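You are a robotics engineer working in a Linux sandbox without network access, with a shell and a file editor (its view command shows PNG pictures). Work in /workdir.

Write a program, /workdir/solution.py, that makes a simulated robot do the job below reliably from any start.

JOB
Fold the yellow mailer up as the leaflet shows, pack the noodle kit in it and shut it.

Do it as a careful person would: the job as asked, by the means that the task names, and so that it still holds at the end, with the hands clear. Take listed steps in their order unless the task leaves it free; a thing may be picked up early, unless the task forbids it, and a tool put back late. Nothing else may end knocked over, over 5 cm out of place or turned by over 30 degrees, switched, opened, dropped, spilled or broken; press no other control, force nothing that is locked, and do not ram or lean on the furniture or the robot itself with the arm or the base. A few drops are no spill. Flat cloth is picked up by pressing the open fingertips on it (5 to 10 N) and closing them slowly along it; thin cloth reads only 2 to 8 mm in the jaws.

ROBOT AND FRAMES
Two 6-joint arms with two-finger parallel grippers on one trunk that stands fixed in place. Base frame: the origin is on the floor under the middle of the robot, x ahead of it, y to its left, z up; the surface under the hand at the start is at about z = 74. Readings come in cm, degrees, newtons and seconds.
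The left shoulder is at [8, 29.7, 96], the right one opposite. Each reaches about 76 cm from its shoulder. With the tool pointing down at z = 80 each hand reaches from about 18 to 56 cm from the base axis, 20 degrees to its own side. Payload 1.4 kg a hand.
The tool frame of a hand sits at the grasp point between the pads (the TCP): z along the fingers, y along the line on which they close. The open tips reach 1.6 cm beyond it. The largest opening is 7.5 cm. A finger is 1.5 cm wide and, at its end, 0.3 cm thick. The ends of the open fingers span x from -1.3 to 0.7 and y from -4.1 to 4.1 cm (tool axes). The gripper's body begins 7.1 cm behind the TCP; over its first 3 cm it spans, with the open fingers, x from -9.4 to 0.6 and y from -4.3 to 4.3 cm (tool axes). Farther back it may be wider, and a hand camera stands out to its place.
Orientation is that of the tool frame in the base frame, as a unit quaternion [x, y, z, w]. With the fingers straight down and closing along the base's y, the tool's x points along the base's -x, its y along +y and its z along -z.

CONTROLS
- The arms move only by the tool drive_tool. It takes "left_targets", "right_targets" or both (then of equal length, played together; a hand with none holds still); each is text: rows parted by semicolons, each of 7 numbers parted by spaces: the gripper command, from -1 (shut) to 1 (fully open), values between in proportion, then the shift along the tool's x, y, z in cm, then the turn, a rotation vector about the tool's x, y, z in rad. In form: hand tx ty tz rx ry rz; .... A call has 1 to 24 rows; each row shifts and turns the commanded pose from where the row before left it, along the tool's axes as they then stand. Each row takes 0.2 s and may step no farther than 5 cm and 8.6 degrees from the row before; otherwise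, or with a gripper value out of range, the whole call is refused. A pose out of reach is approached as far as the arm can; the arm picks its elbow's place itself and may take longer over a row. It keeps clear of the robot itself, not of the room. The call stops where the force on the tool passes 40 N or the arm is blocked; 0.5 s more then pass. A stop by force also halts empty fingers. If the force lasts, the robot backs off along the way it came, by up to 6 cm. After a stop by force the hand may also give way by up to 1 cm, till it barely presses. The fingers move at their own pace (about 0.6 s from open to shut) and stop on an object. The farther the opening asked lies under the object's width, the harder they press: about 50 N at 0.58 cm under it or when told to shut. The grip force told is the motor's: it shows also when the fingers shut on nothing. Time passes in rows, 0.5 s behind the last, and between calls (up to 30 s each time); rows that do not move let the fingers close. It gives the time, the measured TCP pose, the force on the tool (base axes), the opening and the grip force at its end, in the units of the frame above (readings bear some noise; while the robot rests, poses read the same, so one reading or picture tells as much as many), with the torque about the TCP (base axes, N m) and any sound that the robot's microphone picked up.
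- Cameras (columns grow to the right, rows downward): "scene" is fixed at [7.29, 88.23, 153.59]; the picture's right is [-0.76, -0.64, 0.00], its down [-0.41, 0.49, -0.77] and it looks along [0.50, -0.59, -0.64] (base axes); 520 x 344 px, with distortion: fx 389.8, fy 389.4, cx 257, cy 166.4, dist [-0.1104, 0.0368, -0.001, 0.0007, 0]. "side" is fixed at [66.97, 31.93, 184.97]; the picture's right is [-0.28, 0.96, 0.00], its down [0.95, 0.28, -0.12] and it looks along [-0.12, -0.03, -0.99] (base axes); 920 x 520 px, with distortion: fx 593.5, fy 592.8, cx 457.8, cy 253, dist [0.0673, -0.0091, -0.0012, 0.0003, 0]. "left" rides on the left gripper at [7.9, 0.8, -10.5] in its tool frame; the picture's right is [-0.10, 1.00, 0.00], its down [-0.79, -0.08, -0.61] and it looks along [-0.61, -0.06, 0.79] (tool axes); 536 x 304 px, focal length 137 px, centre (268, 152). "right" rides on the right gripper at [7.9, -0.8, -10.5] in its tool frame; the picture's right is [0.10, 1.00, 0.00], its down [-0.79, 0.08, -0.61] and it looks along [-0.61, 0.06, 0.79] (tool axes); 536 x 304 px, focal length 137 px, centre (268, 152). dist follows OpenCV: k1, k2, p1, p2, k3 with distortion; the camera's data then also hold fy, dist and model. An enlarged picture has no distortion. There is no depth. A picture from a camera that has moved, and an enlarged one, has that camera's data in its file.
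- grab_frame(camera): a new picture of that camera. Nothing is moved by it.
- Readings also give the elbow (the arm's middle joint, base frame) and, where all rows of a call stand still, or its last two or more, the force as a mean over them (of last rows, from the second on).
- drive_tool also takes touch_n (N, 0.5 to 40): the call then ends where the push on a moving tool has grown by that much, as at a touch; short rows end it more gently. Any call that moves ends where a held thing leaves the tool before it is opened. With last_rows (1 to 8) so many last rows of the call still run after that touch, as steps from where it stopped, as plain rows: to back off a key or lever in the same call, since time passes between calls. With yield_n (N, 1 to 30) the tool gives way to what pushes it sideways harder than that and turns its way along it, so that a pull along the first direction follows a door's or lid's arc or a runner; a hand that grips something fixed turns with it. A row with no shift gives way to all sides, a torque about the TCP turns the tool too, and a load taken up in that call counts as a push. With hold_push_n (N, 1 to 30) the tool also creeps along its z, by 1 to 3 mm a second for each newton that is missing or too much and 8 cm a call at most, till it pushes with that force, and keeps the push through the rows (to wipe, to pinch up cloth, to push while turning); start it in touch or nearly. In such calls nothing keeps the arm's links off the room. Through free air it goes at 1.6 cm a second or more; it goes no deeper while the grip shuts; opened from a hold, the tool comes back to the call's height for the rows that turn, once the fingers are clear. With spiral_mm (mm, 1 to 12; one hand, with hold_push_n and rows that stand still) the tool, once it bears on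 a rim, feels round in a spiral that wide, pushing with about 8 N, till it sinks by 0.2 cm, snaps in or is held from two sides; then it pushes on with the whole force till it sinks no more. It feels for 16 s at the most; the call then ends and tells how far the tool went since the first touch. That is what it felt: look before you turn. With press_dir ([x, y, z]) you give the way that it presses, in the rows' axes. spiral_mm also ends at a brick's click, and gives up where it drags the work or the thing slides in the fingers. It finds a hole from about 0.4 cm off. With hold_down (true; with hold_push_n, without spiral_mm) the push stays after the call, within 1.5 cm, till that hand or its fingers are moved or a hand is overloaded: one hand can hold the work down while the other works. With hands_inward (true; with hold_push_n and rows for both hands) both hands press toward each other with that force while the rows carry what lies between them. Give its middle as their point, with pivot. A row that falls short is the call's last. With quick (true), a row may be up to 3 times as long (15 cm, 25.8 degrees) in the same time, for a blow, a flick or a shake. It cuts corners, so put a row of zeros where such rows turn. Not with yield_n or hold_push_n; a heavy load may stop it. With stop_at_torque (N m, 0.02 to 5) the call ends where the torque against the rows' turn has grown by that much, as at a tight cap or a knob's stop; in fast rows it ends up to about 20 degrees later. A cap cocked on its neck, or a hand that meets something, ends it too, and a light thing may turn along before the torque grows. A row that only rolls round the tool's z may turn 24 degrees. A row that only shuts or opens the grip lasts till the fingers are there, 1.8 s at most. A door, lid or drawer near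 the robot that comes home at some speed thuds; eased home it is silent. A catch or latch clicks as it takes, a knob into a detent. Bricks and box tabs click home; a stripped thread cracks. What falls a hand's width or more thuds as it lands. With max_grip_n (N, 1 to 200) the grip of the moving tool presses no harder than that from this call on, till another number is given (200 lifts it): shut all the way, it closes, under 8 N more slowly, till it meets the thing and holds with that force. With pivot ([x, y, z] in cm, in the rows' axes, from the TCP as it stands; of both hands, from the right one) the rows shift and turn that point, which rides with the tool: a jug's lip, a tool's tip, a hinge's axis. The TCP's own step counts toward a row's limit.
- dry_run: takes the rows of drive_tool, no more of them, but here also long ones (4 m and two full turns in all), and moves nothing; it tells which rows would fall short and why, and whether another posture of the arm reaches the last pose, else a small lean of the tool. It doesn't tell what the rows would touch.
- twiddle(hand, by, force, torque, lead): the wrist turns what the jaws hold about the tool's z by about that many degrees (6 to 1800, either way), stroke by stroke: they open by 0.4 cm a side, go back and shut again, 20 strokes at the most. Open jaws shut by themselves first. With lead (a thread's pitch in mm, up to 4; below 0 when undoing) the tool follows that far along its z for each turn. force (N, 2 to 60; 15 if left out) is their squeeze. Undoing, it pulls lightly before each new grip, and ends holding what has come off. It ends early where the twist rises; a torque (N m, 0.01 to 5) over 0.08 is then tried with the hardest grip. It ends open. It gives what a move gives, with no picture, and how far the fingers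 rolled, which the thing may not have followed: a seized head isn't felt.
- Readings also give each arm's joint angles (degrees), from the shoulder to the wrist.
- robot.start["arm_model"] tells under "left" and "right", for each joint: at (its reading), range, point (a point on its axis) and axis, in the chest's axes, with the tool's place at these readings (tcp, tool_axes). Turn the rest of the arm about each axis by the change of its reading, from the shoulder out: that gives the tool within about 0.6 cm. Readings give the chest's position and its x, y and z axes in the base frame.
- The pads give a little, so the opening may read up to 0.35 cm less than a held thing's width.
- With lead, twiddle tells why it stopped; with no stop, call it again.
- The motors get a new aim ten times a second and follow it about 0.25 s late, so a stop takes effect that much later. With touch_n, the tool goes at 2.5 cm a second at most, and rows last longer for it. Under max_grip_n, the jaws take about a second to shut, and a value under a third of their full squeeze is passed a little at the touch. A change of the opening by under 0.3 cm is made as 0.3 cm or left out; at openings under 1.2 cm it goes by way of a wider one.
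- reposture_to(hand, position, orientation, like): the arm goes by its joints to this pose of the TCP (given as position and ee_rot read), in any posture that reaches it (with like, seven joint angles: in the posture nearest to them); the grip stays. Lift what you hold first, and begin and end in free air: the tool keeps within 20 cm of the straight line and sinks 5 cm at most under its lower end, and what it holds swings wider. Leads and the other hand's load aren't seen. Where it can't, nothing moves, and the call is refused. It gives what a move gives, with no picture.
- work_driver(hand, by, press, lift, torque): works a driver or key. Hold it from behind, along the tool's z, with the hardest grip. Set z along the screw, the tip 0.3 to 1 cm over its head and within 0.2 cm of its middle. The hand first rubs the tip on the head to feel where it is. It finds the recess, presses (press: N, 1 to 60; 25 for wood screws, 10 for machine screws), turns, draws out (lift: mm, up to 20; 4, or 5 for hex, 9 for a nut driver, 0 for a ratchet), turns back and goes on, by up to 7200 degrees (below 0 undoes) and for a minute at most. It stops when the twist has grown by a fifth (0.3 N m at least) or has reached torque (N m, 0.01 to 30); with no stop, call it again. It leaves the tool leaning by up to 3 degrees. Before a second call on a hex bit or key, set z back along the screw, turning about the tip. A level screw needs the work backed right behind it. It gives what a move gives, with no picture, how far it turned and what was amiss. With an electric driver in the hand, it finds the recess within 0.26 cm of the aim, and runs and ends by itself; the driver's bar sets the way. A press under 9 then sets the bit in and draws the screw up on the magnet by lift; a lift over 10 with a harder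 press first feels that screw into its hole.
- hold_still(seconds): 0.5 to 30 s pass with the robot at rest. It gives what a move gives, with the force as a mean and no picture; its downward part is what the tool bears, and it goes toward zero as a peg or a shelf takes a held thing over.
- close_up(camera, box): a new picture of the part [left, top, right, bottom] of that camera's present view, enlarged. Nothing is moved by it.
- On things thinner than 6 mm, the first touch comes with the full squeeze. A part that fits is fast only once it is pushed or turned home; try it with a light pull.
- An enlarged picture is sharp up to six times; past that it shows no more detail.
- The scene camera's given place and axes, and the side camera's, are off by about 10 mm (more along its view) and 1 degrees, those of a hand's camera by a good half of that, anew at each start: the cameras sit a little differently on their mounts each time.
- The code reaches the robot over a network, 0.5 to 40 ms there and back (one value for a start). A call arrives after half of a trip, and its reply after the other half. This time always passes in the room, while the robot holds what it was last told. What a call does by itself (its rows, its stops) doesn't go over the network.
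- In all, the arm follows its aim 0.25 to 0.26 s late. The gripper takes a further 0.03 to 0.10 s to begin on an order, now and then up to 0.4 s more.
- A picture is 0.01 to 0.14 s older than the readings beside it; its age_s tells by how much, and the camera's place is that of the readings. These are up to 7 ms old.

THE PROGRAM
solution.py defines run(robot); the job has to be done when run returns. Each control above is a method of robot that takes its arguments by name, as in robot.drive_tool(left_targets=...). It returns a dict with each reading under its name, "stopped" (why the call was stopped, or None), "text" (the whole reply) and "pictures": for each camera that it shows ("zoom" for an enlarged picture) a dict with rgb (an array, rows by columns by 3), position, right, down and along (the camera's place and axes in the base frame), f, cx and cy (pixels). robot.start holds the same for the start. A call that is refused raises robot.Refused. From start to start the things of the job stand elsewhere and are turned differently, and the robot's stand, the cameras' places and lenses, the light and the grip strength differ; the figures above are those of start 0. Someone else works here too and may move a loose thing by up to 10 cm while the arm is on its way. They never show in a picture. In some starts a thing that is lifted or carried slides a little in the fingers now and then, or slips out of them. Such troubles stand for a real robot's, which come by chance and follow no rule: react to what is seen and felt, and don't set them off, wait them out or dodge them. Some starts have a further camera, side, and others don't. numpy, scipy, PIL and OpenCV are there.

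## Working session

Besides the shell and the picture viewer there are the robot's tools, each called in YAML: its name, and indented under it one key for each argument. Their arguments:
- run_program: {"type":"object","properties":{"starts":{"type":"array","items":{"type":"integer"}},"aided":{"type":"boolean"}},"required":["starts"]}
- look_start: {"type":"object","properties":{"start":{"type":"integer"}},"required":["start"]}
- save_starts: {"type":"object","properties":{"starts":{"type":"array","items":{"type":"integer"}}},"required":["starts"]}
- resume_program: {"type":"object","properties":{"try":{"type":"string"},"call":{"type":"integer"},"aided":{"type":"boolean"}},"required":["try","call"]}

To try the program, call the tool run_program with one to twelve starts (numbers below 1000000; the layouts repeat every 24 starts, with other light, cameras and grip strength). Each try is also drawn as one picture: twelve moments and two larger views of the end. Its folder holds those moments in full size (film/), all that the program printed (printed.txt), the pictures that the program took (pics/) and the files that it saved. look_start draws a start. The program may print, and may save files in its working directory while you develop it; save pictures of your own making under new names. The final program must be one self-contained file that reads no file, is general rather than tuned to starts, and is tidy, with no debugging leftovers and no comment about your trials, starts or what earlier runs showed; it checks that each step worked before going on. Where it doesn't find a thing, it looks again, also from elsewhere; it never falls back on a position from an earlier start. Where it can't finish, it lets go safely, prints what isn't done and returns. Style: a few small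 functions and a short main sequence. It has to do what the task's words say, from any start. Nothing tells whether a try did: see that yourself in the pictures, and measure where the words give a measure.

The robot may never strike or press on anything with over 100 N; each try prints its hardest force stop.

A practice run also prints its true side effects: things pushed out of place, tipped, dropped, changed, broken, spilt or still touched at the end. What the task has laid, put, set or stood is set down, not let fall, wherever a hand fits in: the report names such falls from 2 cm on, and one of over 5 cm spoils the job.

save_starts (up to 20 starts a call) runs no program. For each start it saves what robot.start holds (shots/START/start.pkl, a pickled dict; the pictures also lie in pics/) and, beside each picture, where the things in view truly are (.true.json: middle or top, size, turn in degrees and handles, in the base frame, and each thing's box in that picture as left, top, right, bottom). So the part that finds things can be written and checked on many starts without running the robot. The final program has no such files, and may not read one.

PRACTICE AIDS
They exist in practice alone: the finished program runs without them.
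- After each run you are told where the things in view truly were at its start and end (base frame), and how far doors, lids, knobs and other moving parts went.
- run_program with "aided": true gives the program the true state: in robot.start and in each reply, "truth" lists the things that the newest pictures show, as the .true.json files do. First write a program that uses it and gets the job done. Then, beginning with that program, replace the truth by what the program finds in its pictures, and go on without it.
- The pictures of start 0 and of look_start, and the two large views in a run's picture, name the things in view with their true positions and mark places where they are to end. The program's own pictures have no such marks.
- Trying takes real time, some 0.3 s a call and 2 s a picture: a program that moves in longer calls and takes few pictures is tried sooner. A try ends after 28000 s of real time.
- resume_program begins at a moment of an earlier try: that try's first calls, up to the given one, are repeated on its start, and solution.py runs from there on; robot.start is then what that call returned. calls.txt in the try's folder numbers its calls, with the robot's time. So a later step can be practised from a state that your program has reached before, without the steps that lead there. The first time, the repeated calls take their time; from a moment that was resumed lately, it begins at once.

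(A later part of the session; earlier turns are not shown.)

```bash
cd /workdir && cat src/steps.py
```

```text
# ---- Holding and moving ----

FLAT_HOME, HOME, KIT_REST = Frame(41, 1, 2), Frame(42, 0, -90), Frame(67, -25, 185)


def let_go(arms, hands=HANDS):
    """Opens the jaws on whatever they hold and draws back the hands that are down."""
    for hand in hands:
        pose = arms.pose(hand)
        if np.linalg.norm(pose[0][:2] - HOME.place[:2]) < 22 or pose[0][2] < TABLE_Z + 10:
            with suppress(Trouble):
                arms.move(hand, [(*pose, min(WIDEST, 2 * arms.width(hand) + 2)), pose, pose, pose, lifted(backed(pose, 7), 3)], step=2)


@contextmanager
def drawing_back(arms, hand):
    """In trouble this hand goes first, while the other still holds the mailer."""
    try:
        yield
    except Trouble:
        let_go(arms, [hand])
        raise


@contextmanager
def holding_down(arms, hand, pose, force, height, aside=(0, 0, 0)):
    """The shut fingertips press on a place meanwhile. They come down and leave a little aside of it."""
    arms.gap[hand] = 0
    arms.travel({hand: (pose[0] + aside + 2 * UP, pose[1])}, height)
    touch = arms.feel_down({hand: lifted(pose, 1)})[hand]
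    note('touch', hand, round(touch[0][2] - pose[0][2], 2))  #dev
    arms.move(hand, [loaded(hand, touch, -force * UP)], step=1)
    with drawing_back(arms, other(hand)):
        yield
    arms.move(hand, [lifted(touch, .5), lifted(touch, 6), (touch[0] + aside + 10 * UP, touch[1])])


def shut_on_card(arms, hand, poses):
    arms.move(hand, [*poses, (*poses[-1], 0), poses[-1], poses[-1]], max_grip_n=25)
    if not .04 < arms.width(hand) < .5:
        raise Trouble('the jaws did not get the card')


def pinch(arms, hand, poses, depth, height, gap):
    """Comes down over an upright panel and shuts the jaws on it at the last of the poses."""
    arms.gap[hand] = gap
    arms.travel({hand: backed(poses[0], depth)}, height)
    shut_on_card(arms, hand, poses)


def release(arms, hand, pose):
    arms.move(hand, [pose, (*lifted(pose, .2), 3), lifted(pose, .2), lifted(pose, 8)], step=2)


@contextmanager
def holding_wall(mailer, hand, lean=0):
    """Pinches the front wall, slides the mailer to where both hands reach all of it, and bears down meanwhile."""
    def grip(f):
        out = SIDE[hand] * f.x
        return f.at(5 * SIDE[hand], -6.6 + 3 * sin(lean), 3), tool_axes(out, 18 * out + lean * f.y)

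    arms, start = mailer.arms, mailer.frame
    entry = grip(start)[0] - .6 * start.y, grip(start)[1]
    pinch(arms, hand, [entry, grip(start)], 6, OVER_LID if start.local(arms.aim(hand)[0])[1] > 0 else 12, 4.6)
    legs = 2 + int(abs(wrap(start.yaw - HOME.yaw)) / 15)
    arms.move(hand, [lifted(grip(start.toward(HOME, share)), .15) for share in np.linspace(0, 1, legs)], step=1.5)
    arms.move(hand, [loaded(hand, grip(HOME), -12 * UP)], step=1)
    mailer.frame = HOME
    with drawing_back(arms, other(hand)):
        yield mailer.look(hands=[other(hand)])
    release(arms, hand, grip(HOME))


def bring_home(mailer):
    """Slides the tray back if it has strayed. Gives its frame."""
    f = mailer.frame
    if np.linalg.norm(f.place - HOME.place) > 3.5 or abs(wrap(f.yaw - HOME.yaw)) > 10:
        with holding_wall(mailer, 'left' if f.place[1] > 0 else 'right'):
            pass
        mailer.look()
    return mailer.frame


def drag_blank(arms, start, goal):
    """Draws the flat blank over the table by a fingertip of each hand."""
    middle, way = start.toward(goal, .5), [start.toward(goal, share) for share in np.linspace(0, 1, 7)]

    def path(hand, height):
        spot = middle.local(middle.place + (0, -10 * SIDE[hand], height))
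        return leaning(hand, lambda lean: [(f.at(*spot), tool_axes(turn(UP, f.yaw - middle.yaw) @ toward_shoulder(hand, middle.at(*spot)),
                                                                   lean * toward_shoulder(hand, f.at(*spot)))) for f in way], 10)

    arms.gap.update(left=0, right=0)
    arms.travel({hand: lifted(path(hand, 0)[0], 2) for hand in HANDS}, 8)
    touch = arms.feel_down({hand: lifted(path(hand, 0)[0], 1) for hand in HANDS})
    note('touch', *[round(touch[h][0][2] - TABLE_Z, 2) for h in HANDS])  #dev
    paths = {hand: path(hand, touch[hand][0][2] - TABLE_Z) for hand in HANDS}
    arms.move_both({hand: [loaded(hand, pose, -7 * UP) for pose in paths[hand]] for hand in HANDS}, step=1.5)
    with suppress(Trouble):
        for _ in range(3):
            short = {hand: (paths[hand][-1][0] - arms.pose(hand)[0]) * (1, 1, 0) for hand in HANDS}
            arms.move_both({hand: [(arms.aim(hand)[0] + short[hand], arms.aim(hand)[1])] for hand in HANDS}, step=1)
    angles(arms, 'dragged', hands=HANDS)  #dev
    arms.move_both({hand: [arms.pose(hand), lifted(arms.pose(hand), 5)] for hand in HANDS}, step=1.5)


def place_blank(mailer):
    """Brings the blank before the robot with its lid to the left, on a track that keeps the lid clear of all else."""
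    def track(yaw):
        return Frame(*FLAT_HOME.place[:2] + (np.interp(yaw, (30, 60), (0, 8)), .5 * max(0, -100 - yaw)), yaw)

    for _ in range(12):
        f = mailer.look()
        yaw = wrap(f.yaw)
        off, askew = np.linalg.norm(track(yaw).place - f.place), yaw - FLAT_HOME.yaw
        if off < 2 and abs(askew) < 6:
            return
        goal = track(yaw if off > 8 else yaw - np.clip(askew + 3 * np.sign(askew), -45, 45))
        note('drag to', goal.place[:2], round(goal.yaw))  #dev
        drag_blank(mailer.arms, f, f.toward(goal, min(1, 20 / max(1, off))))
    raise Trouble('the blank would not slide into place')


# ---- Folding the tray ----

class Crease:
    """A crease on the table and the way that its panel swings."""

    def __init__(self, place, inward):
        self.place, self.inward = place, inward
        self.along = np.cross(UP, inward)
        self.along *= -np.sign(self.along[0])

    def at(self, radius, angle):
        return self.place + radius * (sin(angle) * UP - cos(angle) * self.inward)

    def angle(self, point):
        return np.degrees(np.arctan2((point - self.place)[2], (self.place - point) @ self.inward))

    def axes(self, lean, tilt=15):
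        """A tool whose jaws close across the crease and that leans outward and a little toward the robot."""
        return tool_axes(self.along, -lean * self.inward) @ turn((0, 1, 0), -tilt)


WALL, BASE, LID = 6.2, 13.2, 24.7
PRIES = cycle([(45, 3, 2.5, 0), (45, 3, 3, .3), (60, 8, 2.8, .15), (75, 5, 2.8, .45)])


def pry(arms, hand, crease, width):
    """Takes the flat blank up about a crease: the fingertips push against its edge and carry it up.
    Where they lose the edge, they try with another twist, lean and push."""
    for twist, lean, push, press in islice(PRIES, 4):
        axes = tool_axes(crease.along * cos(twist) + crease.inward * sin(twist), 9 * crease.along + lean * crease.inward)
        arms.gap[hand] = 0
        arms.travel({hand: (crease.at(width + 1.8, 0) + 2 * UP, axes)}, 4)
        table = arms.feel_down({hand: (crease.at(width + 1.8, 0) + UP, axes)})[hand][0][2] - TABLE_Z - press
        edge = lambda angle, inside: (crease.at(width, angle) + inside * crease.inward + table * UP, axes)
        arms.move(hand, [edge(-1.2, -1.8), edge(-1.2, push)], step=.7)
        arms.move(hand, [edge(angle, push) for angle in (*np.arange(-.6, 3.1, .6), *range(5, 45, 3))])
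        angles(arms, 'pried %d %d %.1f table %.2f' % (twist, lean, push, table), hands=[hand])  #dev
        kept = arms.lag(hand) @ crease.inward > .6
        if kept:
            arms.wait(5)
        arms.move(hand, [edge(40, -2), edge(25, -5)], step=2)
        if kept:
            return
    raise Trouble('the edge of the blank could not be lifted')


def get_under(arms, hand, crease, width):
    """Puts the fingertips under a panel that has been pried up and stays a little raised."""
    outside, under = ((crease.at(radius, 0) + 1.2 * UP, crease.axes(63)) for radius in (width + 3, width - 1.5))
    arms.gap[hand] = 0
    arms.travel({hand: outside}, 5)
    arms.move(hand, [under], step=2)
    angles(arms, 'under', hands=[hand])  #dev


def sweep(arms, hand, crease, stations):
    """Pushes a panel up from below by stations of (radius, angle, lean)."""
    arms.push(hand, [(crease.at(radius, angle), crease.axes(lean)) for radius, angle, lean in stations], step=1.5)
    angles(arms, 'swept', hands=[hand])  #dev


def overfold(arms, hand, crease, lean):
    """Presses a wall far in and keeps it there till the crease has set."""
    for angle in range(136, 161, 2):
        arms.move(hand, [(crease.at(4.3, angle), crease.axes(lean))])
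        if crease.angle(arms.pose(hand)[0]) > 141:
            break
    arms.wait(25)
    angles(arms, 'over %d tip %d' % (angle, crease.angle(arms.pose(hand)[0])), hands=[hand])  #dev
    arms.move(hand, [(crease.at(4.3, angle), crease.axes(min(55, 170 - angle))) for angle in range(130, 69, -20)]
              + [(crease.at(14, 35), crease.axes(45))], step=1.5)


def bracing_base(mailer, height, aside):
    f = mailer.frame
    return holding_down(mailer.arms, 'left', (f.at(0, 1.8), tool_axes(-f.x, -38 * f.x - 8 * f.y)), 16, height, -aside * f.y)


def front_crease(f):
    return Crease(f.at(3.5, -6.6), f.y)


def raise_ends(mailer):
    """Bends the back and the front crease so far that both ends of the blank stay off the table."""
    place_blank(mailer)
    arms, f = mailer.arms, mailer.frame
    with holding_down(arms, 'left', (f.at(3, 9.7), tool_axes(-f.x, 42 * f.y)), 18, 10):
        pry(arms, 'right', Crease(f.at(3, 6.6), f.y), BASE + WALL)
        get_under(arms, 'right', front_crease(f), WALL - 1.5)
    with bracing_base(mailer, 10, 0):
        sweep(arms, 'right', front_crease(f), [(4.3, 30, 62), (4.3, 72, 58)])
        arms.move('right', [(front_crease(f).at(10, 20), front_crease(f).axes(60))])


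def fold_back_wall(mailer):
    arms, f = mailer.arms, mailer.frame
    crease = Crease(f.at(0, 6.6), -f.y)
    with holding_down(arms, 'right', (f.at(0, -5), tool_axes(-f.x, -45 * f.y)), 18, 10):
        get_under(arms, 'left', crease, LID)
        sweep(arms, 'left', crease, [(22, 5, 64), (22, 15, 66), (22, 25, 68), (21, 38, 70), (18, 50, 72), (13, 65, 72), (11, 85, 68),
                                     (8, 100, 62), (4.6, 105, 58), (4.3, 120, 50)])
        overfold(arms, 'left', crease, 25)


def fold_front_wall(mailer):
    arms, crease = mailer.arms, front_crease(mailer.frame)
    with bracing_base(mailer, OVER_LID, 4):
        get_under(arms, 'right', crease, WALL)
        sweep(arms, 'right', crease, [(4.3, 42, 62), (4.3, 85, 55), (4.3, 115, 42)])
        overfold(arms, 'right', crease, 36)


# An ear is swept by rows of (radius, angle, height, lean, roll); a back ear is pushed low, lest its wall tip forward.
EAR_SWEEP = {'front': [(11, -22, 3.6, 44, 76), (7.5, -35, 2.4, 44, 76), (5, -42, 2.4, 44, 76), (4.2, -20, 2.4, 44, 76),
                       (4.2, 10, 2.4, 44, 76), (4.2, 40, 2.4, 44, 76), (4.2, 70, 2.4, 44, 76)],
             'back': [(10, -24, 3.6, 58, 0), (7.5, -38, 1.6, 58, 0), (5.6, -45, 1.5, 58, 0), (5, -20, 1.5, 58, 0),
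                      (4.8, 10, 1.6, 58, 0), (4.5, 40, 2.3, 55, 0), (4.3, 60, 2.6, 48, 20), (4.2, 80, 2.6, 44, 55)]}
EAR_OVERFOLD = [(4.2, 100, 2.4, 44, 74), (4.2, 120, 2.3, 40, 74), (4.2, 150, 1.9, 36, 74)]
EAR_RETREAT = [(4.2, 120, 2.1, 40, 74), (4.5, 100, 2.4, 44, 74), (5, 70, 2.4, 44, 74), (7, 40, 2.4, 44, 74), (11, 30, 4, 44, 74)]


def fold_ear(arms, hand, f, wall):
    out, end = SIDE[hand] * f.x, 1 if wall == 'back' else -1

    def at(radius, angle, height, lean, roll):
        return (f.at(SIDE[hand] * (10.3 + radius * cos(angle)), end * (6.9 - radius * sin(angle)), height),
                tool_axes(-out * sin(roll) - f.y * cos(roll), lean * out - (5 + 2 * end + 12 * cos(roll)) * f.y))

    arms.gap[hand] = 0
    arms.travel({hand: at(*EAR_SWEEP[wall][0])}, 9)
    arms.push(hand, [at(*row) for row in EAR_SWEEP[wall] + EAR_OVERFOLD], step=1.5)
    arms.wait(10)
    angles(arms, 'ear', hands=[hand])  #dev
    arms.move(hand, [at(*row) for row in EAR_RETREAT], step=2)


def fold_ears(mailer, hand):
    with holding_wall(mailer, other(hand), -3) as f:
        for wall in ('front', 'back'):
            fold_ear(mailer.arms, hand, f, wall)


def wing_grip(f, hand, wing, forward=0.):
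    """The jaws on a wing of the upright lid that is folded by so many degrees."""
    out = SIDE[hand] * f.x
    pose = f.at(13.3 * SIDE[hand], 6.6 - forward, 13.5), tool_axes(out, 46 * out)
    return swung(pose, f.at(9.76 * SIDE[hand], 6.6 - forward), -SIDE[hand] * UP, wing)


def stand_lid(mailer, hand):
    """Takes the lid by a wing, stands the back wall upright on its ears and bends the wing back out of the side's way."""
    arms, f = mailer.arms, mailer.frame
    behind = 14.5 * cos(mailer.folds['back'])
    pinch(arms, hand, [wing_grip(f, hand, 0, -behind), wing_grip(f, hand, 0)], 5, 17, WIDEST)
    angles(arms, 'wing held', hands=[hand])  #dev
    arms.move(hand, [wing_grip(f, hand, wing, .3) for wing in (0, -9, -18, -18, -18, -18)])
    angles(arms, 'wing back', hands=[hand])  #dev
    loose = wing_grip(f, hand, -5)
    arms.move(hand, [loose, (*loose, 4), backed(loose, 6)])
    angles(arms, 'stood', hands=[hand])  #dev


# The inner wall is rolled over by rows of (its angle from upright, the upper fingertip's radius, lean).
ROLL = [(20, 2.6, 60), (40, 2.8, 58), (60, 3.1, 55), (90, 3.5, 48), (120, 3.9, 36), (142, 4.1, 16), (158, 4.2, -9)]


def roll_over(arms, hand, root):
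    """The upper fingertip rolls the inner wall over while the lower one backs the outer wall. Gives the pose of the jaws, shut on both."""
    def fork(angle, radius, lean):
        inside = .4 * sin(angle / 2) + radius * sin(angle)
        gap = (inside + np.interp(angle, (20, 90), (.9, 0)) + 4 * max(0, -sin(lean))) / cos(lean)
        upper = root.place + inside * root.inward + (6.4 + radius * cos(angle)) * UP
        return upper - gap / 2 * (sin(lean) * UP + cos(lean) * root.inward), root.axes(lean), gap

    for row in ROLL:
        arms.push(hand, [fork(*row)], step=1, max_grip_n=30)
        angles(arms, str(row), hands=[hand], cam=hand)  #dev
    for _ in range(3):
        arms.move(hand, [(*fork(180, 3.9, lean)[:2], 0) for lean in (-9, -9, -9, -6, -3, -1, -1)], step=1)
        angles(arms, 'shut', hands=[hand], cam=hand)  #dev
        if .45 < arms.width(hand) < .75:
            return arms.pose(hand)
    raise Trouble('an inner wall would not roll over')


# The inner wall is stroked down by rows of (depth, rocking angle, grip).
STROKES = [(.3, 0, 7), (.6, 0, 7), (.8, 0, 7), (1, -2.5, 7), (1.1, 2.5, 7), (1.2, -4, 7), (1.3, 4, 7),
           (1.5, 0, 12), (1.7, -2.5, 12), (1.8, 2.5, 12), (2, 0, 17), (2.1, -2.5, 17), (2.2, 2.5, 17)]


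def seat_tabs(arms, hand, root, pose, clicked):
    """Squares the jaws to both walls of a side, eases their grip and strokes the inner wall down, rocking a little, till its tabs click home."""
    def rocked(depth, angle):
        return swung(lifted(pose, -depth), pose[0], np.cross(UP, root.inward), angle)

    for lean in (0, 2.5, -2.5, 5, 0):
        for grip in (30, 12, 7):
            arms.move(hand, [rocked(0, lean)] * 5, max_grip_n=grip)
        angles(arms, 'eased %.1f' % lean, hands=[hand], cam=hand)  #dev
        if arms.width(hand) < .72:
            break
    for depth, rock, grip in STROKES:
        if clicked():
            break
        arms.move(hand, [rocked(depth, lean + rock)] * 2, max_grip_n=grip)
        angles(arms, 'down %.1f' % depth, hands=[hand], cam=hand)  #dev
    release(arms, hand, arms.pose(hand))


def side_crease(f, hand):
    return Crease(f.at(10.6 * SIDE[hand], -2), -SIDE[hand] * f.x)


def raise_side(mailer, hand):
    """One hand tips the mailer up by its front wall, so that the other gets under a side and swings it up."""
    arms, holder = mailer.arms, other(hand)
    with holding_wall(mailer, holder) as f:
        root, bearing = side_crease(f, hand), arms.aim(holder)
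        arms.move(holder, [lifted(arms.pose(holder), 4)], step=1.5)
        get_under(arms, hand, root, 12.6)
        arms.move(holder, [bearing], step=1.5)
        sweep(arms, hand, root, [(11.3, 20, 66), (11, 40, 68), (10, 60, 68), (8, 75, 65), (5, 80, 62)])
        arms.move(hand, [(root.at(15, 30), root.axes(62))])


def roll_side(mailer, hand):
    """Swings a side up and rolls its inner wall over the ears into the slots."""
    arms, clicks = mailer.arms, mailer.arms.clicks
    with holding_wall(mailer, other(hand)) as f:
        stand_lid(mailer, hand)
        root = side_crease(f, hand)
        arms.gap[hand] = 0
        arms.travel({hand: (root.at(15, 10), root.axes(63))}, 13)
        sweep(arms, hand, root, [(9.5, 15, 63), (9.5, 38, 68), (5, 38, 66), (5, 60, 65), (5.2, 80, 62), (8.8, 78, 62)])
        seat_tabs(arms, hand, root, roll_over(arms, hand, root), lambda: arms.clicks > clicks)


# ---- The kit ----

def kit_grip(kit, tilt):
    """The jaws close across the kit; the tool leans toward the kit's own x."""
    return kit.at(0, 0, 1.3), tool_axes(kit.x, tilt * kit.x)


def plan_kit_grip(kit, goal):
    """The kit, named from its better end, and the tool's tilt with which the right hand takes it to a goal; or None."""
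    ends = sorted((Frame(*kit.place[:2], kit.yaw + half) for half in (0, 180)), key=lambda end: -end.x @ goal.x)
    for end, tilt in product(ends, (25, 35, 40)):
        way = [kit_grip(end.toward(goal, share), tilt) for share in np.linspace(0, 1, 5)]
        if min(slack('right', pose) for pose in way + [lifted(way[0], 7), lifted(way[-1], 7)]) > 6:
            return end, tilt
    return None


def draw_kit(arms, kit):
    """Draws a kit that is out of the jaws' reach nearer, by a fingertip on the far side of its nearer end."""
    toward = toward_shoulder('right', kit.place)
    spot = kit.at(4.5 * np.sign(kit.x @ toward), -1.8 * kit.y @ toward, KIT_HEIGHT)
    pose = leaning('right', lambda lean: [(spot + height * UP, tool_axes(np.cross(UP, toward), lean * toward)) for height in (0, 3)], 40)[0]
    arms.gap['right'] = 0
    arms.travel({'right': lifted(pose, 2)}, 8)
    tip, axes = arms.feel_down({'right': lifted(pose, 1)})['right']
    arms.move('right', [loaded('right', (tip + way * toward, axes), -7 * UP) for way in np.arange(0, 10.1, .5)])
    angles(arms, 'drawn', hands=['right'])  #dev
    arms.move('right', [arms.pose('right'), lifted(arms.pose('right'), 8)])


def holds_kit(arms):
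    return KIT_HEIGHT - .5 < arms.width('right') < KIT_WIDTH + .6


def grip_kit(arms, spot, goal):
    """Finds the kit and takes it in the right hand. Gives its frame and the tool's tilt."""
    for _ in range(6):
        kit = find_kit(arms, spot)
        spot, plan = kit.place, plan_kit_grip(kit, goal)
        if plan is None:
            draw_kit(arms, kit)
            spot = spot + 10 * toward_shoulder('right', spot)
            continue
        grip = kit_grip(*plan)
        arms.gap['right'] = WIDEST
        arms.travel({'right': lifted(grip, 5)}, 10)
        if arms.lower('right', grip):
            arms.move('right', [grip, (*grip, 0), grip, grip], step=2, max_grip_n=12)
            angles(arms, 'kit gripped', hands=['right'])  #dev
            if holds_kit(arms):
                return plan
        leave_kit(arms)
    raise Trouble('the noodle kit could not be gripped')


def leave_kit(arms):
    pose = arms.aim('right')
    arms.move('right', [pose, (*lifted(pose, .1), WIDEST), lifted(pose, .1), lifted(pose, 10.5)], step=1.5)


def carry_kit(arms, kit, tilt, goal, height):
    arms.move('right', [lifted(kit_grip(kit.toward(goal, share), tilt), height) for share in np.linspace(0, 1, 5)], step=2)


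def set_kit_aside(arms):
    """Clears the table for the blank. The kit is carried just above the table."""
    kit, tilt = grip_kit(arms, vec(50, -15, TABLE_Z), KIT_REST)
    carry_kit(arms, kit, tilt, KIT_REST, .9)
    arms.lower('right', kit_grip(KIT_REST, tilt))
    leave_kit(arms)


def kit_is_aside(arms):
    return np.linalg.norm(find_kit(arms, KIT_REST.place).place - KIT_REST.place) < 5


def seen_hold(arms, hold):
    """The tool's pose in the frame of the held kit, which may have slid a little in the jaws."""
    guess = combined(arms.pose('right'), relative((np.zeros(3), np.eye(3)), hold))
    kit = holds_kit(arms) and match_kit([take_view(arms, 'right')], guess, (1, 0, 1, 8, 0), .2)
    if not kit or np.linalg.norm(kit[0] - guess[0]) > 3 or kit[1][:, 2] @ guess[1][:, 2] < cos(15):
        raise Trouble('the noodle kit has slipped')
    return relative(arms.pose('right'), kit)


def lower_into_tray(mailer, hold):
    """Takes the held kit in over the right side and down, with an eye on both the kit and the mailer."""
    def held_at(along, height):
        f = mailer.frame
        return combined((f.at(along, -.3, height), turn(f.x, 8) @ f.axes), seen)

    arms, seen = mailer.arms, hold
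    for along in (24, -.4, -.4):
        mailer.look(hands=['left'])
        arms.move('right', [lifted(arms.aim('right'), max(0, TABLE_Z + 8 - arms.aim('right')[0][2])), held_at(along, 8.3)], step=2)
        seen = seen_hold(arms, hold)
    if not arms.lower('right', held_at(-.4, 1.5)):
        raise Trouble('the noodle kit does not go in')
    angles(arms, 'kit over', hands=['right']);true_kit(arms)  #dev
    seen_hold(arms, hold)
    arms.lower('right', held_at(-.4, .3))


def pack_kit(mailer):
    arms, f = mailer.arms, bring_home(mailer)
    beside = Frame(*f.at(24, -1)[:2], f.yaw)
    kit, tilt = grip_kit(arms, KIT_REST.place, beside)
    carry_kit(arms, kit, tilt, beside, .9 if np.linalg.norm(kit.place - f.place) > 18 else 8)
    try:
        lower_into_tray(mailer, relative(kit_grip(kit, tilt), (kit.place, kit.axes)))
    except Trouble as trouble:
        note('  trouble, kit goes back:', trouble)  #dev
        arms.travel({'right': lifted(kit_grip(beside, tilt), 8)}, 15 if f.local(arms.aim('right')[0])[0] < 20 else 0)
        arms.lower('right', kit_grip(beside, tilt))
    leave_kit(arms)
    angles(arms, 'kit in', hands=['right']);true_kit(arms)  #dev


def kit_is_packed(mailer):
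    arms, f = mailer.arms, mailer.look()
    for lean in (4, 18):
        arms.travel({'right': (f.at(0, -1.5, 13), tool_axes(f.x, lean * f.x - 10 * f.y))}, OVER_LID)
        kit = match_kit([take_view(arms, 'right')], (f.at(0, -.5), f.axes), (1, 1.5, 1, 8, 6))
        if kit and (np.abs(f.local(kit[0])) < (2.5, 4.5, 1.6)).all():
            stand_by(arms)
            return True
    return False


# ---- The lid ----

def crease_wings(mailer):
    """Both hands pinch a wing and twist it forward."""
    def grip(hand, wing):
        return wing_grip(f, hand, wing)

    arms, f = mailer.arms, bring_home(mailer)
    arms.gap.update(left=6, right=6)
    arms.travel({hand: lifted(backed(grip(hand, 0), 3), 3) for hand in HANDS}, 19)
    arms.move_both({hand: [grip(hand, 0), (*grip(hand, 0), 0), grip(hand, 0)] for hand in HANDS}, max_grip_n=25)
    angles(arms, 'wings pinched', hands=HANDS)  #dev
    arms.move_both({hand: [lifted(grip(hand, wing), -.3) for wing in range(10, 101, 10)] for hand in HANDS})
    arms.wait(3)
    angles(arms, 'wings in', hands=HANDS)  #dev
    arms.move_both({hand: [grip(hand, 85), grip(hand, 70), grip(hand, 55), (*grip(hand, 55), 4), backed(grip(hand, 55), 6)] for hand in HANDS})


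# A wing is pressed in by rows of (the jaws' place across the lid, the rear fingertip's room behind it, opening).
WING_PRESS = [(17.5, 1.5, 3.2), (13.6, 1.5, 3.5), (12.5, 1.5, 4.6), (11.5, 1.6, 5.4), (10, 1.6, 5.5), (8.5, 1.4, 4.9), (6.5, .5, 3.4), (6.5, .1, 2)]


def press_wing(mailer, hand):
    """Folds a wing nearly flat against the lid, so that it springs back to about a right angle."""
    def jaws(x, behind, gap):
        return f.at(x * SIDE[hand], 6.6 + behind - gap / 2, 13.4), tool_axes(SIDE[hand] * f.x, 52 * SIDE[hand] * f.x), gap

    arms = mailer.arms
    with holding_wall(mailer, other(hand)) as f:
        arms.gap[hand] = WING_PRESS[0][2]
        arms.travel({hand: jaws(*WING_PRESS[0])}, 16)
        arms.move(hand, [jaws(*row) for row in WING_PRESS], step=1)
        arms.wait(8)
        angles(arms, 'pressed', hands=[hand], cam=hand)  #dev
        arms.move(hand, [jaws(6.5, 1.2, 4.4), jaws(16.5, 1.2, 4.4)], step=2)


def crease_tuck(mailer):
    def grip(tuck, lid, sink=0.):
        pose = swung((f.at(1, 6.6, 20.9), tool_axes(f.x, 28 * f.x)), f.at(0, 6.6, 19.25), f.x, tuck)
        tip, axes = swung(lifted(pose, -sink), f.at(0, 6.6, 6.3), f.x, lid)
        return tip + trailing, axes

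    arms, f, trailing = mailer.arms, bring_home(mailer), 0
    arms.gap['right'] = 6
    arms.travel({'right': backed(grip(15, 0), 5.5)}, OVER_LID)
    arms.move('right', [backed(grip(15, 0), 1)])
    trailing = arms.lag('right')
    shut_on_card(arms, 'right', [grip(15, 0)])
    angles(arms, 'tuck pinched', hands=['right'])  #dev
    arms.move('right', [grip(tuck, -tuck / 4.4, 1.2) for tuck in range(30, 111, 10)])
    arms.wait(10)
    angles(arms, 'tuck over', hands=['right'])  #dev
    arms.move('right', [grip(80, -5, .7), grip(60, 15, .7), grip(60, 5), (*grip(60, 5), 4), backed(grip(60, 5), 6)])


def shut_lid(mailer):
    """Takes the lid's front crease between the fingertips, leads the tuck flap in behind the front wall,
    then presses the lid home with the rear fingertip."""
    def way(angle):
        return cos(angle) * UP - sin(angle) * f.y

    def astride(lid, tuck, spare=0.):
        lean = max(0, lid - 30)
        front = hinge + 12.95 * way(lid) + 3.5 * way(lid + tuck)
        gap = 3.5 * sin(tuck) / cos(lid - lean) + spare
        return front + gap / 2 * way(lean - 90), turn(f.x, lean) @ tool_axes(f.x, 35 * f.x), gap

    def on_lid(lid, lean=0, gap=WIDEST):
        return hinge + 9.2 * way(lid) - gap / 2 * way(lean - 90), turn(f.x, lean) @ tool_axes(f.x, 35 * f.x), gap

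    arms, f = mailer.arms, bring_home(mailer) if mailer.folds.get('lid', 0) < 20 else mailer.frame
    hinge, lid, tuck = f.at(1.5, 6.6, 6.8), mailer.folds.get('lid', 0), mailer.folds['tuck']
    first = astride(lid, tuck, 1.5)
    arms.gap['right'] = first[2]
    arms.travel({'right': backed(first, 2)}, OVER_LID)
    rows = [(lid, tuck, 1.5), (min(lid, 55), max(tuck, 100), .7), (np.clip(lid, 15, 55), 112)]
    for row in rows + [(angle, 120) for angle in (30, 45, 55, 62, 69) if angle >= min(lid, 55)] + [(75, 115)]:
        arms.follow('right', [astride(*row)], step=1, max_grip_n=15)
        angles(arms, str(np.round(row)), hands=['right'], cam='scene')  #dev
    arms.follow('right', [on_lid(76, 25, 4.8), on_lid(78)], step=1)
    angles(arms, 'opened', hands=['right'], cam='scene')  #dev
    trailing = arms.lag('right')
    for lid in range(82, 101, 2):
        tip, axes, _ = on_lid(lid)
        arms.move('right', [(tip + trailing, axes)], step=1)
        angles(arms, 'press %d' % lid, hands=['right'], cam='scene')  #dev
        if lid > 86 and arms.force('right')[2] > 10:
            break
    arms.wait(20)
    arms.move('right', [lifted(arms.aim('right'), 8)], step=1.5)


# ---- The job ----

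def attempt(arms, what, step, done, tries=5):
    """Does a step until it is seen to have worked."""
    for _ in range(tries):
        try:
            step()
        except Trouble as trouble:
            note('  trouble in', what, trouble)  #dev
            let_go(arms)
        if done():
            return
    raise Trouble(what)


def fold(mailer, step, wanted, others=()):
    """Works on creases until each stands at its wanted angle at least. Others give meanwhile and come to about their angle."""
    def done():
        mailer.look({**{name: least + 12 for name, least in wanted.items()}, **dict(others)})
        return all(mailer.folds[name] > least for name, least in wanted.items())

    attempt(mailer.arms, 'not folded: ' + ', '.join(wanted), step, done)


def lock_side(mailer, hand):
    def done():
        mailer.look({f'{hand} side': 90, f'{hand} rim': 88, f'{hand} liner': 92, 'back': 88})
        return mailer.arms.clicks > clicks

    clicks = mailer.arms.clicks
    attempt(mailer.arms, f'the {hand} side is not locked', partial(roll_side, mailer, hand), done)


def fold_tray(mailer):
    fold(mailer, partial(raise_ends, mailer), {'back': 4, 'front': 12})
    fold(mailer, partial(fold_back_wall, mailer), {'back': 72}, {'lid': 0, 'left back ear': -10, 'right back ear': -10})
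    fold(mailer, partial(fold_front_wall, mailer), {'front': 68})
    for hand in HANDS[::-1]:
        fold(mailer, partial(fold_ears, mailer, hand), {f'{hand} front ear': 72, f'{hand} back ear': 72}, {'back': 80})
    for hand in HANDS:
        fold(mailer, partial(raise_side, mailer, hand), {f'{hand} side': 22}, {'back': 80})
    for hand in HANDS:
        lock_side(mailer, hand)


def fold_lid(mailer):
    fold(mailer, partial(crease_wings, mailer), {'left wing': 38, 'right wing': 38})
    for hand in HANDS[::-1]:
        fold(mailer, partial(press_wing, mailer, hand), {f'{hand} wing': 66})
    fold(mailer, partial(crease_tuck, mailer), {'tuck': 45})
    fold(mailer, partial(shut_lid, mailer), {'lid': 80, 'tuck': 78})


def run(robot):
    arms = Arms(robot)
    try:
        mailer = Mailer(arms, calibrate(arms))
        mailer = resumed(mailer)  #dev
        attempt(arms, 'the noodle kit is in the way', partial(set_kit_aside, arms), partial(kit_is_aside, arms))
        fold_tray(mailer)
        attempt(arms, 'the noodle kit is not packed', partial(pack_kit, mailer), partial(kit_is_packed, mailer))
        fold_lid(mailer)
        print('The noodle kit is packed and the mailer is shut.')
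    except Trouble as trouble:
        note('TROUBLE', trouble)  #dev
        let_go(arms)
        print(f'The job is not finished; {trouble}.')
```

```bash
cd /workdir && cat src/motion.py; cat /tmp/t10.py; python3 /tmp/t10.py 147; python3 /tmp/t10.py 146
```

```text
import re
from contextlib import contextmanager, suppress
from functools import partial
from itertools import cycle, islice, product

import cv2
import numpy as np
from scipy.optimize import least_squares, minimize
from scipy.spatial.transform import Rotation

HANDS = ('left', 'right')
UP = np.array([0., 0., 1.])
TABLE_Z = 74.


class Trouble(Exception):
    """A step that could not be done."""


def vec(*values):
    return np.array(values, float)


def unit(v):
    return v / np.linalg.norm(v)


def sin(degrees):
    return np.sin(np.radians(degrees))


def cos(degrees):
    return np.cos(np.radians(degrees))


def wrap(degrees):
    return (degrees + 180) % 360 - 180


def rotation(radians):
    return cv2.Rodrigues(np.asarray(radians, float))[0]


def turn(axis, degrees):
    return rotation(np.radians(degrees) * unit(np.asarray(axis, float)))


def turn_between(first, second):
    """The rotation vector from one orientation to another, in the axes of the first."""
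    return Rotation.from_matrix(first.T @ second).as_rotvec()


def other(hand):
    return HANDS[hand == 'left']


def tool_axes(camera_side, lean=(0, 0, 0)):
    """A tool that points down, then leans so that the wrist goes the way of lean, by its length in degrees."""
    x = unit(vec(camera_side[0], camera_side[1], 0))
    return rotation(np.radians(np.cross(UP, lean))) @ np.stack([x, np.cross(-UP, x), -UP], 1)


# ---- The arm: a pose is (place of the fingertips' end, orientation) ----

SHOULDER = {'left': vec(6, 30, 96), 'right': vec(6, -30, 96)}
UPPER_ARM, FOREARM, ELBOW_BEND, WRIST = 26.4, 25.23, np.radians(13.75), 7.39
WRIST_TO_TIP, TCP_TO_TIP = vec(4.38, 0, 18.25), vec(0, 0, 1.6)
WIDEST = 7.5
JOINT_LOW = np.radians([-140, -88, 33, -88, -88, -118])
JOINT_HIGH = np.radians([140, 118, 175, 88, 88, 118])
JOINT_STIFFNESS = vec(28000, 28000, 28000, 2200, 1800, 1000)


def forward(hand, q):
    """The pose at these joint angles, and how the fingertips move with each joint."""
    swing = rotation(q[0] * UP)
    shoulder = SHOULDER[hand] + 2 * swing[:, 0]
    elbow = shoulder + UPPER_ARM * swing @ vec(np.sin(q[1]), 0, np.cos(q[1]))
    fore = q[1] + q[2] - ELBOW_BEND
    pitch_joint = elbow + FOREARM * swing @ vec(np.sin(fore), 0, np.cos(fore))
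    pitched = swing @ rotation([0, q[1:4].sum(), 0])
    wrist = pitch_joint + WRIST * pitched[:, 2]
    axes = pitched @ rotation([q[4], 0, 0]) @ rotation([0, 0, q[5]])
    tip = wrist + axes @ WRIST_TO_TIP
    points = np.array([SHOULDER[hand], shoulder, elbow, pitch_joint, wrist, wrist])
    hinges = np.array([UP] + 3 * [swing[:, 1]] + [pitched[:, 0], axes[:, 2]])
    return (tip, axes), np.cross(hinges, tip - points)


def joints(hand, pose):
    """The joint angles of a pose; beyond the arm's length the elbow comes out below its range."""
    wrist = pose[0] - pose[1] @ WRIST_TO_TIP - SHOULDER[hand]
    swing = np.arctan2(wrist[1], wrist[0])
    axes = rotation(-swing * UP) @ pose[1]
    pitch = np.arctan2(axes[0, 2], axes[2, 2]) % (2 * np.pi)
    out = np.hypot(*wrist[:2]) - 2 - WRIST * np.sin(pitch)
    up = wrist[2] - WRIST * np.cos(pitch)
    bend = np.arccos(np.clip((out ** 2 + up ** 2 - UPPER_ARM ** 2 - FOREARM ** 2) / (2 * UPPER_ARM * FOREARM), -1, 1))
    lift = np.arctan2(out, up) - np.arctan2(FOREARM * np.sin(bend), UPPER_ARM + FOREARM * np.cos(bend))
    elbow = bend + ELBOW_BEND
    return vec(swing, lift, elbow, pitch - lift - elbow,
               np.arcsin(np.clip(-axes[1, 2], -1, 1)), np.arctan2(axes[1, 0], axes[1, 1]))


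REST_RATES = {hand: forward(hand, joints(hand, (SHOULDER[hand] + (24, 0, -6), tool_axes((-1, 0)))))[1] for hand in HANDS}


def slack(hand, pose):
    """Degrees by which the pose keeps off the nearest joint limit."""
    q = joints(hand, pose)
    return np.degrees(min((q - JOINT_LOW).min(), (JOINT_HIGH - q).min()))


def nearest_reach(hand, pose):
    """The pose itself or, where a joint would pass its limit, one that turns the tool as little as keeps the fingertips there."""
    if slack(hand, pose) > 3:
        return pose

    def misses(q):
        tip, axes = forward(hand, q)[0]
        return np.r_[tip - pose[0], 2 * turn_between(axes, pose[1])]

    start = np.clip(joints(hand, pose), JOINT_LOW + .06, JOINT_HIGH - .06)
    return forward(hand, least_squares(misses, start, bounds=(JOINT_LOW + .05, JOINT_HIGH - .05)).x)[0]


def corrected(hand, pose, errors):
    """Where a pose that the motors tell truly lies. The errors are six of the joints and a shift of the fingertips."""
    tip, axes = forward(hand, joints(hand, pose) + errors[:6])[0]
    return tip + errors[6:9] - errors[:6] @ REST_RATES[hand], axes


def for_motors(hand, pose, errors):
    """The pose to ask of the motors."""
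    tip = pose[0] - errors[6:9] + errors[:6] @ REST_RATES[hand]
    q = joints(hand, (tip, pose[1]))
    reached, axes = forward(hand, q - errors[:6])[0]
    return nearest_reach(hand, (reached + tip - forward(hand, q)[0][0], axes))


def loaded(hand, pose, force):
    """The aim with which the soft arm stands at a pose while it exerts a force there."""
    q = joints(hand, pose)
    return forward(hand, q + forward(hand, q)[1] @ force / JOINT_STIFFNESS)[0]


def lifted(pose, height):
    return pose[0] + height * UP, pose[1]


def backed(pose, depth):
    return pose[0] - depth * pose[1][:, 2], pose[1]


def swung(pose, point, axis, degrees):
    spin = turn(axis, degrees)
    return point + spin @ (pose[0] - point), spin @ pose[1]


def relative(pose, base):
    return (pose[0] - base[0]) @ base[1], base[1].T @ pose[1]


def combined(base, pose):
    return base[0] + base[1] @ pose[0], base[1] @ pose[1]


def blend(first, second, share):
    return (first[0] + share * (second[0] - first[0]),
            first[1] @ rotation(share * turn_between(first[1], second[1])))


def row_text(first, second):
    grip = np.clip(2 * second[2] / WIDEST - 1, -1, 1)
    shift = first[1].T @ (second[0] - second[1] @ TCP_TO_TIP - first[0]) + TCP_TO_TIP
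    return ' '.join('%.5f' % v for v in (grip, *shift, *turn_between(first[1], second[1])))


def in_rows(starts, paths, step):
    """Cuts the hands' paths into rows of (fingertips, orientation, opening), leg by leg together."""
    rows = {hand: [starts[hand]] for hand in paths}
    for leg in range(max(map(len, paths.values()))):
        ends = {hand: (rows[hand][-1], (*path[min(leg, len(path) - 1)], rows[hand][-1][2])) for hand, path in paths.items()}
        count = int(np.ceil(max(max(np.linalg.norm(b[0] - a[0]) / step, 1, abs(b[2] - a[2]) / step,
                                    np.linalg.norm(turn_between(a[1], b[1])) / .11) for a, b in ends.values())))
        for hand, (a, b) in ends.items():
            rows[hand] += [(*nearest_reach(hand, blend(a, b, share)), a[2] + share * (b[2] - a[2]))
                           for share in np.arange(1, count + 1) / count]
    return rows


class Arms:
    """Both arms, driven to true poses once their errors are known."""

    def __init__(self, robot):
        self.robot, self.reply, self.clicks = robot, robot.start, 0
        self.errors = {name: np.zeros(15) for name in (*HANDS, 'scene')}
        self.command = {hand: self.reading(hand) for hand in HANDS}
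        self.gap = {hand: WIDEST if self.width(hand) > 4 else 0. for hand in HANDS}

    def call(self, control, **arguments):
        try:
            reply = getattr(self.robot, control)(**arguments)
        except self.robot.Refused as refusal:
            raise Trouble(f'the robot refused: {refusal}') from refusal
        self.clicks += sum(line.count('click') for line in reply['text'].splitlines() if 'heard' in line)
        if 'left_position' in reply:
            self.reply = reply
            if reply['stopped']:
                self.command = {hand: self.reading(hand) for hand in HANDS}
        return reply

    def reading(self, hand):
        axes = Rotation.from_quat(self.reply[hand + '_ee_rot']).as_matrix()
        return self.reply[hand + '_position'] + axes @ TCP_TO_TIP, axes

    def pose(self, hand):
        return corrected(hand, self.reading(hand), self.errors[hand])

    def aim(self, hand):
        return corrected(hand, self.command[hand], self.errors[hand])

    def lag(self, hand):
        """How far the fingertips are kept from their aim."""
        return self.aim(hand)[0] - self.pose(hand)[0]

    def force(self, hand):
        return vec(*self.reply[hand + '_ft_force'])

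    def width(self, hand):
        return self.reply[hand + '_gripper_width']

    def wait(self, seconds):
        self.call('hold_still', seconds=seconds)

    def move(self, hand, poses, step=3., **options):
        self.move_both({hand: poses}, step, **options)

    def push(self, hand, poses, step, **options):
        """Moves from pose to pose against no more than card's spring."""
        for pose in poses:
            self.move(hand, [pose], step, **options)
            if VERBOSE: angles(self, 'push', hands=[hand], cam=hand)  #dev
            if np.linalg.norm(self.lag(hand)) > 2.2:
                angles(self, 'CAUGHT', hands=HANDS, cam=hand)  #dev
                raise Trouble('a hand got caught')

    def follow(self, hand, poses, step, **options):
        """Pushes so, but aims beyond each pose by as much as the soft arm trailed at the one before."""
        for pose in poses:
            self.push(hand, [(pose[0] + np.clip(self.lag(hand), -1.3, 1.3), *pose[1:])], step, **options)

    def lower(self, hand, pose):
        """Goes to a pose slowly. Tells whether it got there before it touched something."""
        with suppress(Trouble):
            self.move(hand, [pose], step=.5, touch_n=12)
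            return True
        return False

    def move_both(self, paths, step=3., **options):
        """Drives each hand through its poses; a third entry of a pose is the jaws' opening."""
        if any(pose[0][2] < TABLE_Z + 2 and slack(hand, pose) < -4 for hand, path in paths.items() for pose in path):
            raise Trouble('a place on the table is out of reach')
        self.drive({hand: [(*for_motors(hand, pose, self.errors[hand]), *pose[2:]) for pose in path]
                    for hand, path in paths.items()}, step, options)

    def drive(self, paths, step, options):
        rows = in_rows({hand: (*self.command[hand], self.gap[hand]) for hand in paths}, paths, step)
        total = min(map(len, rows.values())) - 1
        for first in range(0, total, 24):
            last = min(total, first + 24)
            targets = {hand + '_targets': ';'.join(row_text(*rows[hand][k:k + 2]) for k in range(first, last)) for hand in paths}
            wanted = {**self.command, **{hand: rows[hand][last][:2] for hand in paths}}
            reply = self.call('drive_tool', **targets, **options)
            self.gap.update({hand: rows[hand][last][2] for hand in paths})
            if reply['stopped']:
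                if 'left the tool' not in reply['stopped']:
                    raise Trouble('a hand met something: ' + reply['stopped'])
                row = re.search(r'row (\d+)', reply['stopped'])
                row = first + int(row[1]) if row else last
                return self.drive({hand: rows[hand][row:] if hand in paths else [wanted[hand]] for hand in HANDS}, step, options)
            self.command = wanted
            short = re.search(r'out of reach.*?row (\d+).*?short by ([\d.]+) cm', reply['text'])
            if short:
                for hand in paths:
                    self.command_afresh(hand)
                if float(short[2]) > 2:
                    raise Trouble('a place is out of reach')
                rest = {hand: rows[hand][first + int(short[1]) + 1:] for hand in paths}
                return self.drive(rest, step, options) if all(rest.values()) else None

    def command_afresh(self, hand):
        """Makes the command known again after a call that ended elsewhere than it was told."""
        self.command[hand] = self.reading(hand)
        with suppress(Trouble):
            self.call('reposture_to', hand=hand, position=list(self.reply[hand + '_position']),
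                      orientation=list(self.reply[hand + '_ee_rot']), like=list(self.reply[hand + '_joint angles']))

    def route(self, hand, pose, height):
        """Poses that lead up to a height, across by the joints, and down to a pose."""
        ends = [nearest_reach(hand, (vec(*tip[:2], max(tip[2], TABLE_Z + height)), axes)) for tip, axes in (self.aim(hand), pose[:2])]
        first, last = (joints(hand, end) for end in ends)
        across = [forward(hand, first + share * (last - first))[0] for share in np.linspace(0, 1, 7)]
        return [(vec(*tip[:2], max(tip[2], TABLE_Z + height)), axes) for tip, axes in across] + [pose]

    def travel(self, poses, height=10.):
        self.move_both({hand: self.route(hand, pose, height) for hand, pose in poses.items()}, step=4.)

    def feel_down(self, poses):
        """Lowers hands from about a centimetre above a surface until they touch it. Gives the poses of touch."""
        self.move_both({hand: [pose] for hand, pose in poses.items()}, step=1.5)
        free = {hand: self.force(hand) for hand in poses}
        touch = {}
        for depth in np.arange(.3, 3.1, .3):
            self.move_both({hand: [lifted(pose, -depth)] for hand, pose in poses.items() if hand not in touch})
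            for hand in set(poses) - set(touch):
                if (self.force(hand) - free[hand])[2] > 3.5:
                    touch[hand] = (vec(*poses[hand][0][:2], self.pose(hand)[0][2]), poses[hand][1])
            if len(touch) == len(poses):
                return touch
        raise Trouble('there was nothing to touch under the hand')
import re,glob,sys,pickle
for d in sorted(sum([glob.glob(f'/workdir/runs/{r}_*') for r in sys.argv[1:]],[])):
    L=open(d+'/log.txt').read().split('\n');out=[]
    for i,l in enumerate(L):
        if ' pressed:' in l:
            h='L' if '| l(' in l else 'R';m=re.search(h+r'wi=(\d+)',l);x=abs(float(re.search(r'\| .\((\S+)',l)[1]));w=l.split(' w')[-1]
            n=[k for k in L[i+1:i+5] if 'LOOK' in k][0].split()[0][1:]
            s=pickle.load(open(f'{d}/look{n}.pkl','rb'))['now'][{'L':'left','R':'right'}[h]+' wing'][0]
            out.append(f'{h} x{x} w{w} {m and m[1]} -> {s:.0f}')
    print(d[14:].ljust(13),' | '.join(out))
147_start16   R x7.2 w1.82 152 -> 90 | L x7.3 w1.89 150 -> 89
147_start17   R x6.2 w2.04 157 -> 93 | L x7.3 w1.83 151 -> 90
147_start26   R x9.7 w2.16 101 -> 59 | L x7.4 w1.84 151 -> 90
147_start29   R x7.1 w2.11 149 -> 87 | L x7.2 w1.84 150 -> 89
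147_start31   R x6.8 w2.01 151 -> 90 | L x7.0 w2.04 148 -> 88
147_start32   R x6.9 w2.00 152 -> 89 | L x7.0 w2.03 150 -> 89
147_start33   R x6.8 w2.01 152 -> 90 | L x7.1 w1.90 152 -> 90
147_start35   R x6.9 w2.04 150 -> 89 | L x7.4 w1.94 146 -> 87
147_start36   R x7.0 w1.90 149 -> 88 | L x7.2 w2.02 149 -> 83
147_start37   R x6.9 w1.99 151 -> 85 | L x7.0 w2.10 150 -> 88
147_start39   R x7.1 w1.91 151 -> 89 | L x7.4 w1.91 150 -> 89
147_start43   R x7.0 w1.87 153 -> 91 | L x7.5 w1.96 148 -> 88
146_start14   R x7.0 w1.89 152 -> 90 | L x7.4 w1.83 151 -> 90
146_start16   R x7.2 w1.86 153 -> 91 | L x7.5 w1.86 150 -> 89
146_start18   R x7.0 w2.02 150 -> 88 | L x7.1 w1.86 150 -> 89
146_start25   R x7.1 w1.85 153 -> 90 | L x7.2 w2.03 150 -> 89
146_start26   
146_start27   R x7.1 w2.09 150 -> 88 | L x7.6 w2.05 148 -> 88
146_start28   R x6.9 w2.08 150 -> 88 | L x7.2 w1.86 152 -> 90
146_start30   R x7.2 w1.92 150 -> 89 | L x7.5 w1.84 151 -> 89
146_start31   R x6.8 w1.89 154 -> 91 | L x8.0 w1.92 27 -> 42 | L x6.6 w1.98 36 -> 42 | L x6.4 w2.13 None -> 42 | L x6.5 w1.98 None -> 42
146_start32   R x7.2 w1.90 151 -> 90 | L x7.4 w1.85 150 -> 89
146_start33   
146_start34   R x6.8 w1.86 153 -> 91 | L x7.0 w1.90 151 -> 90
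```

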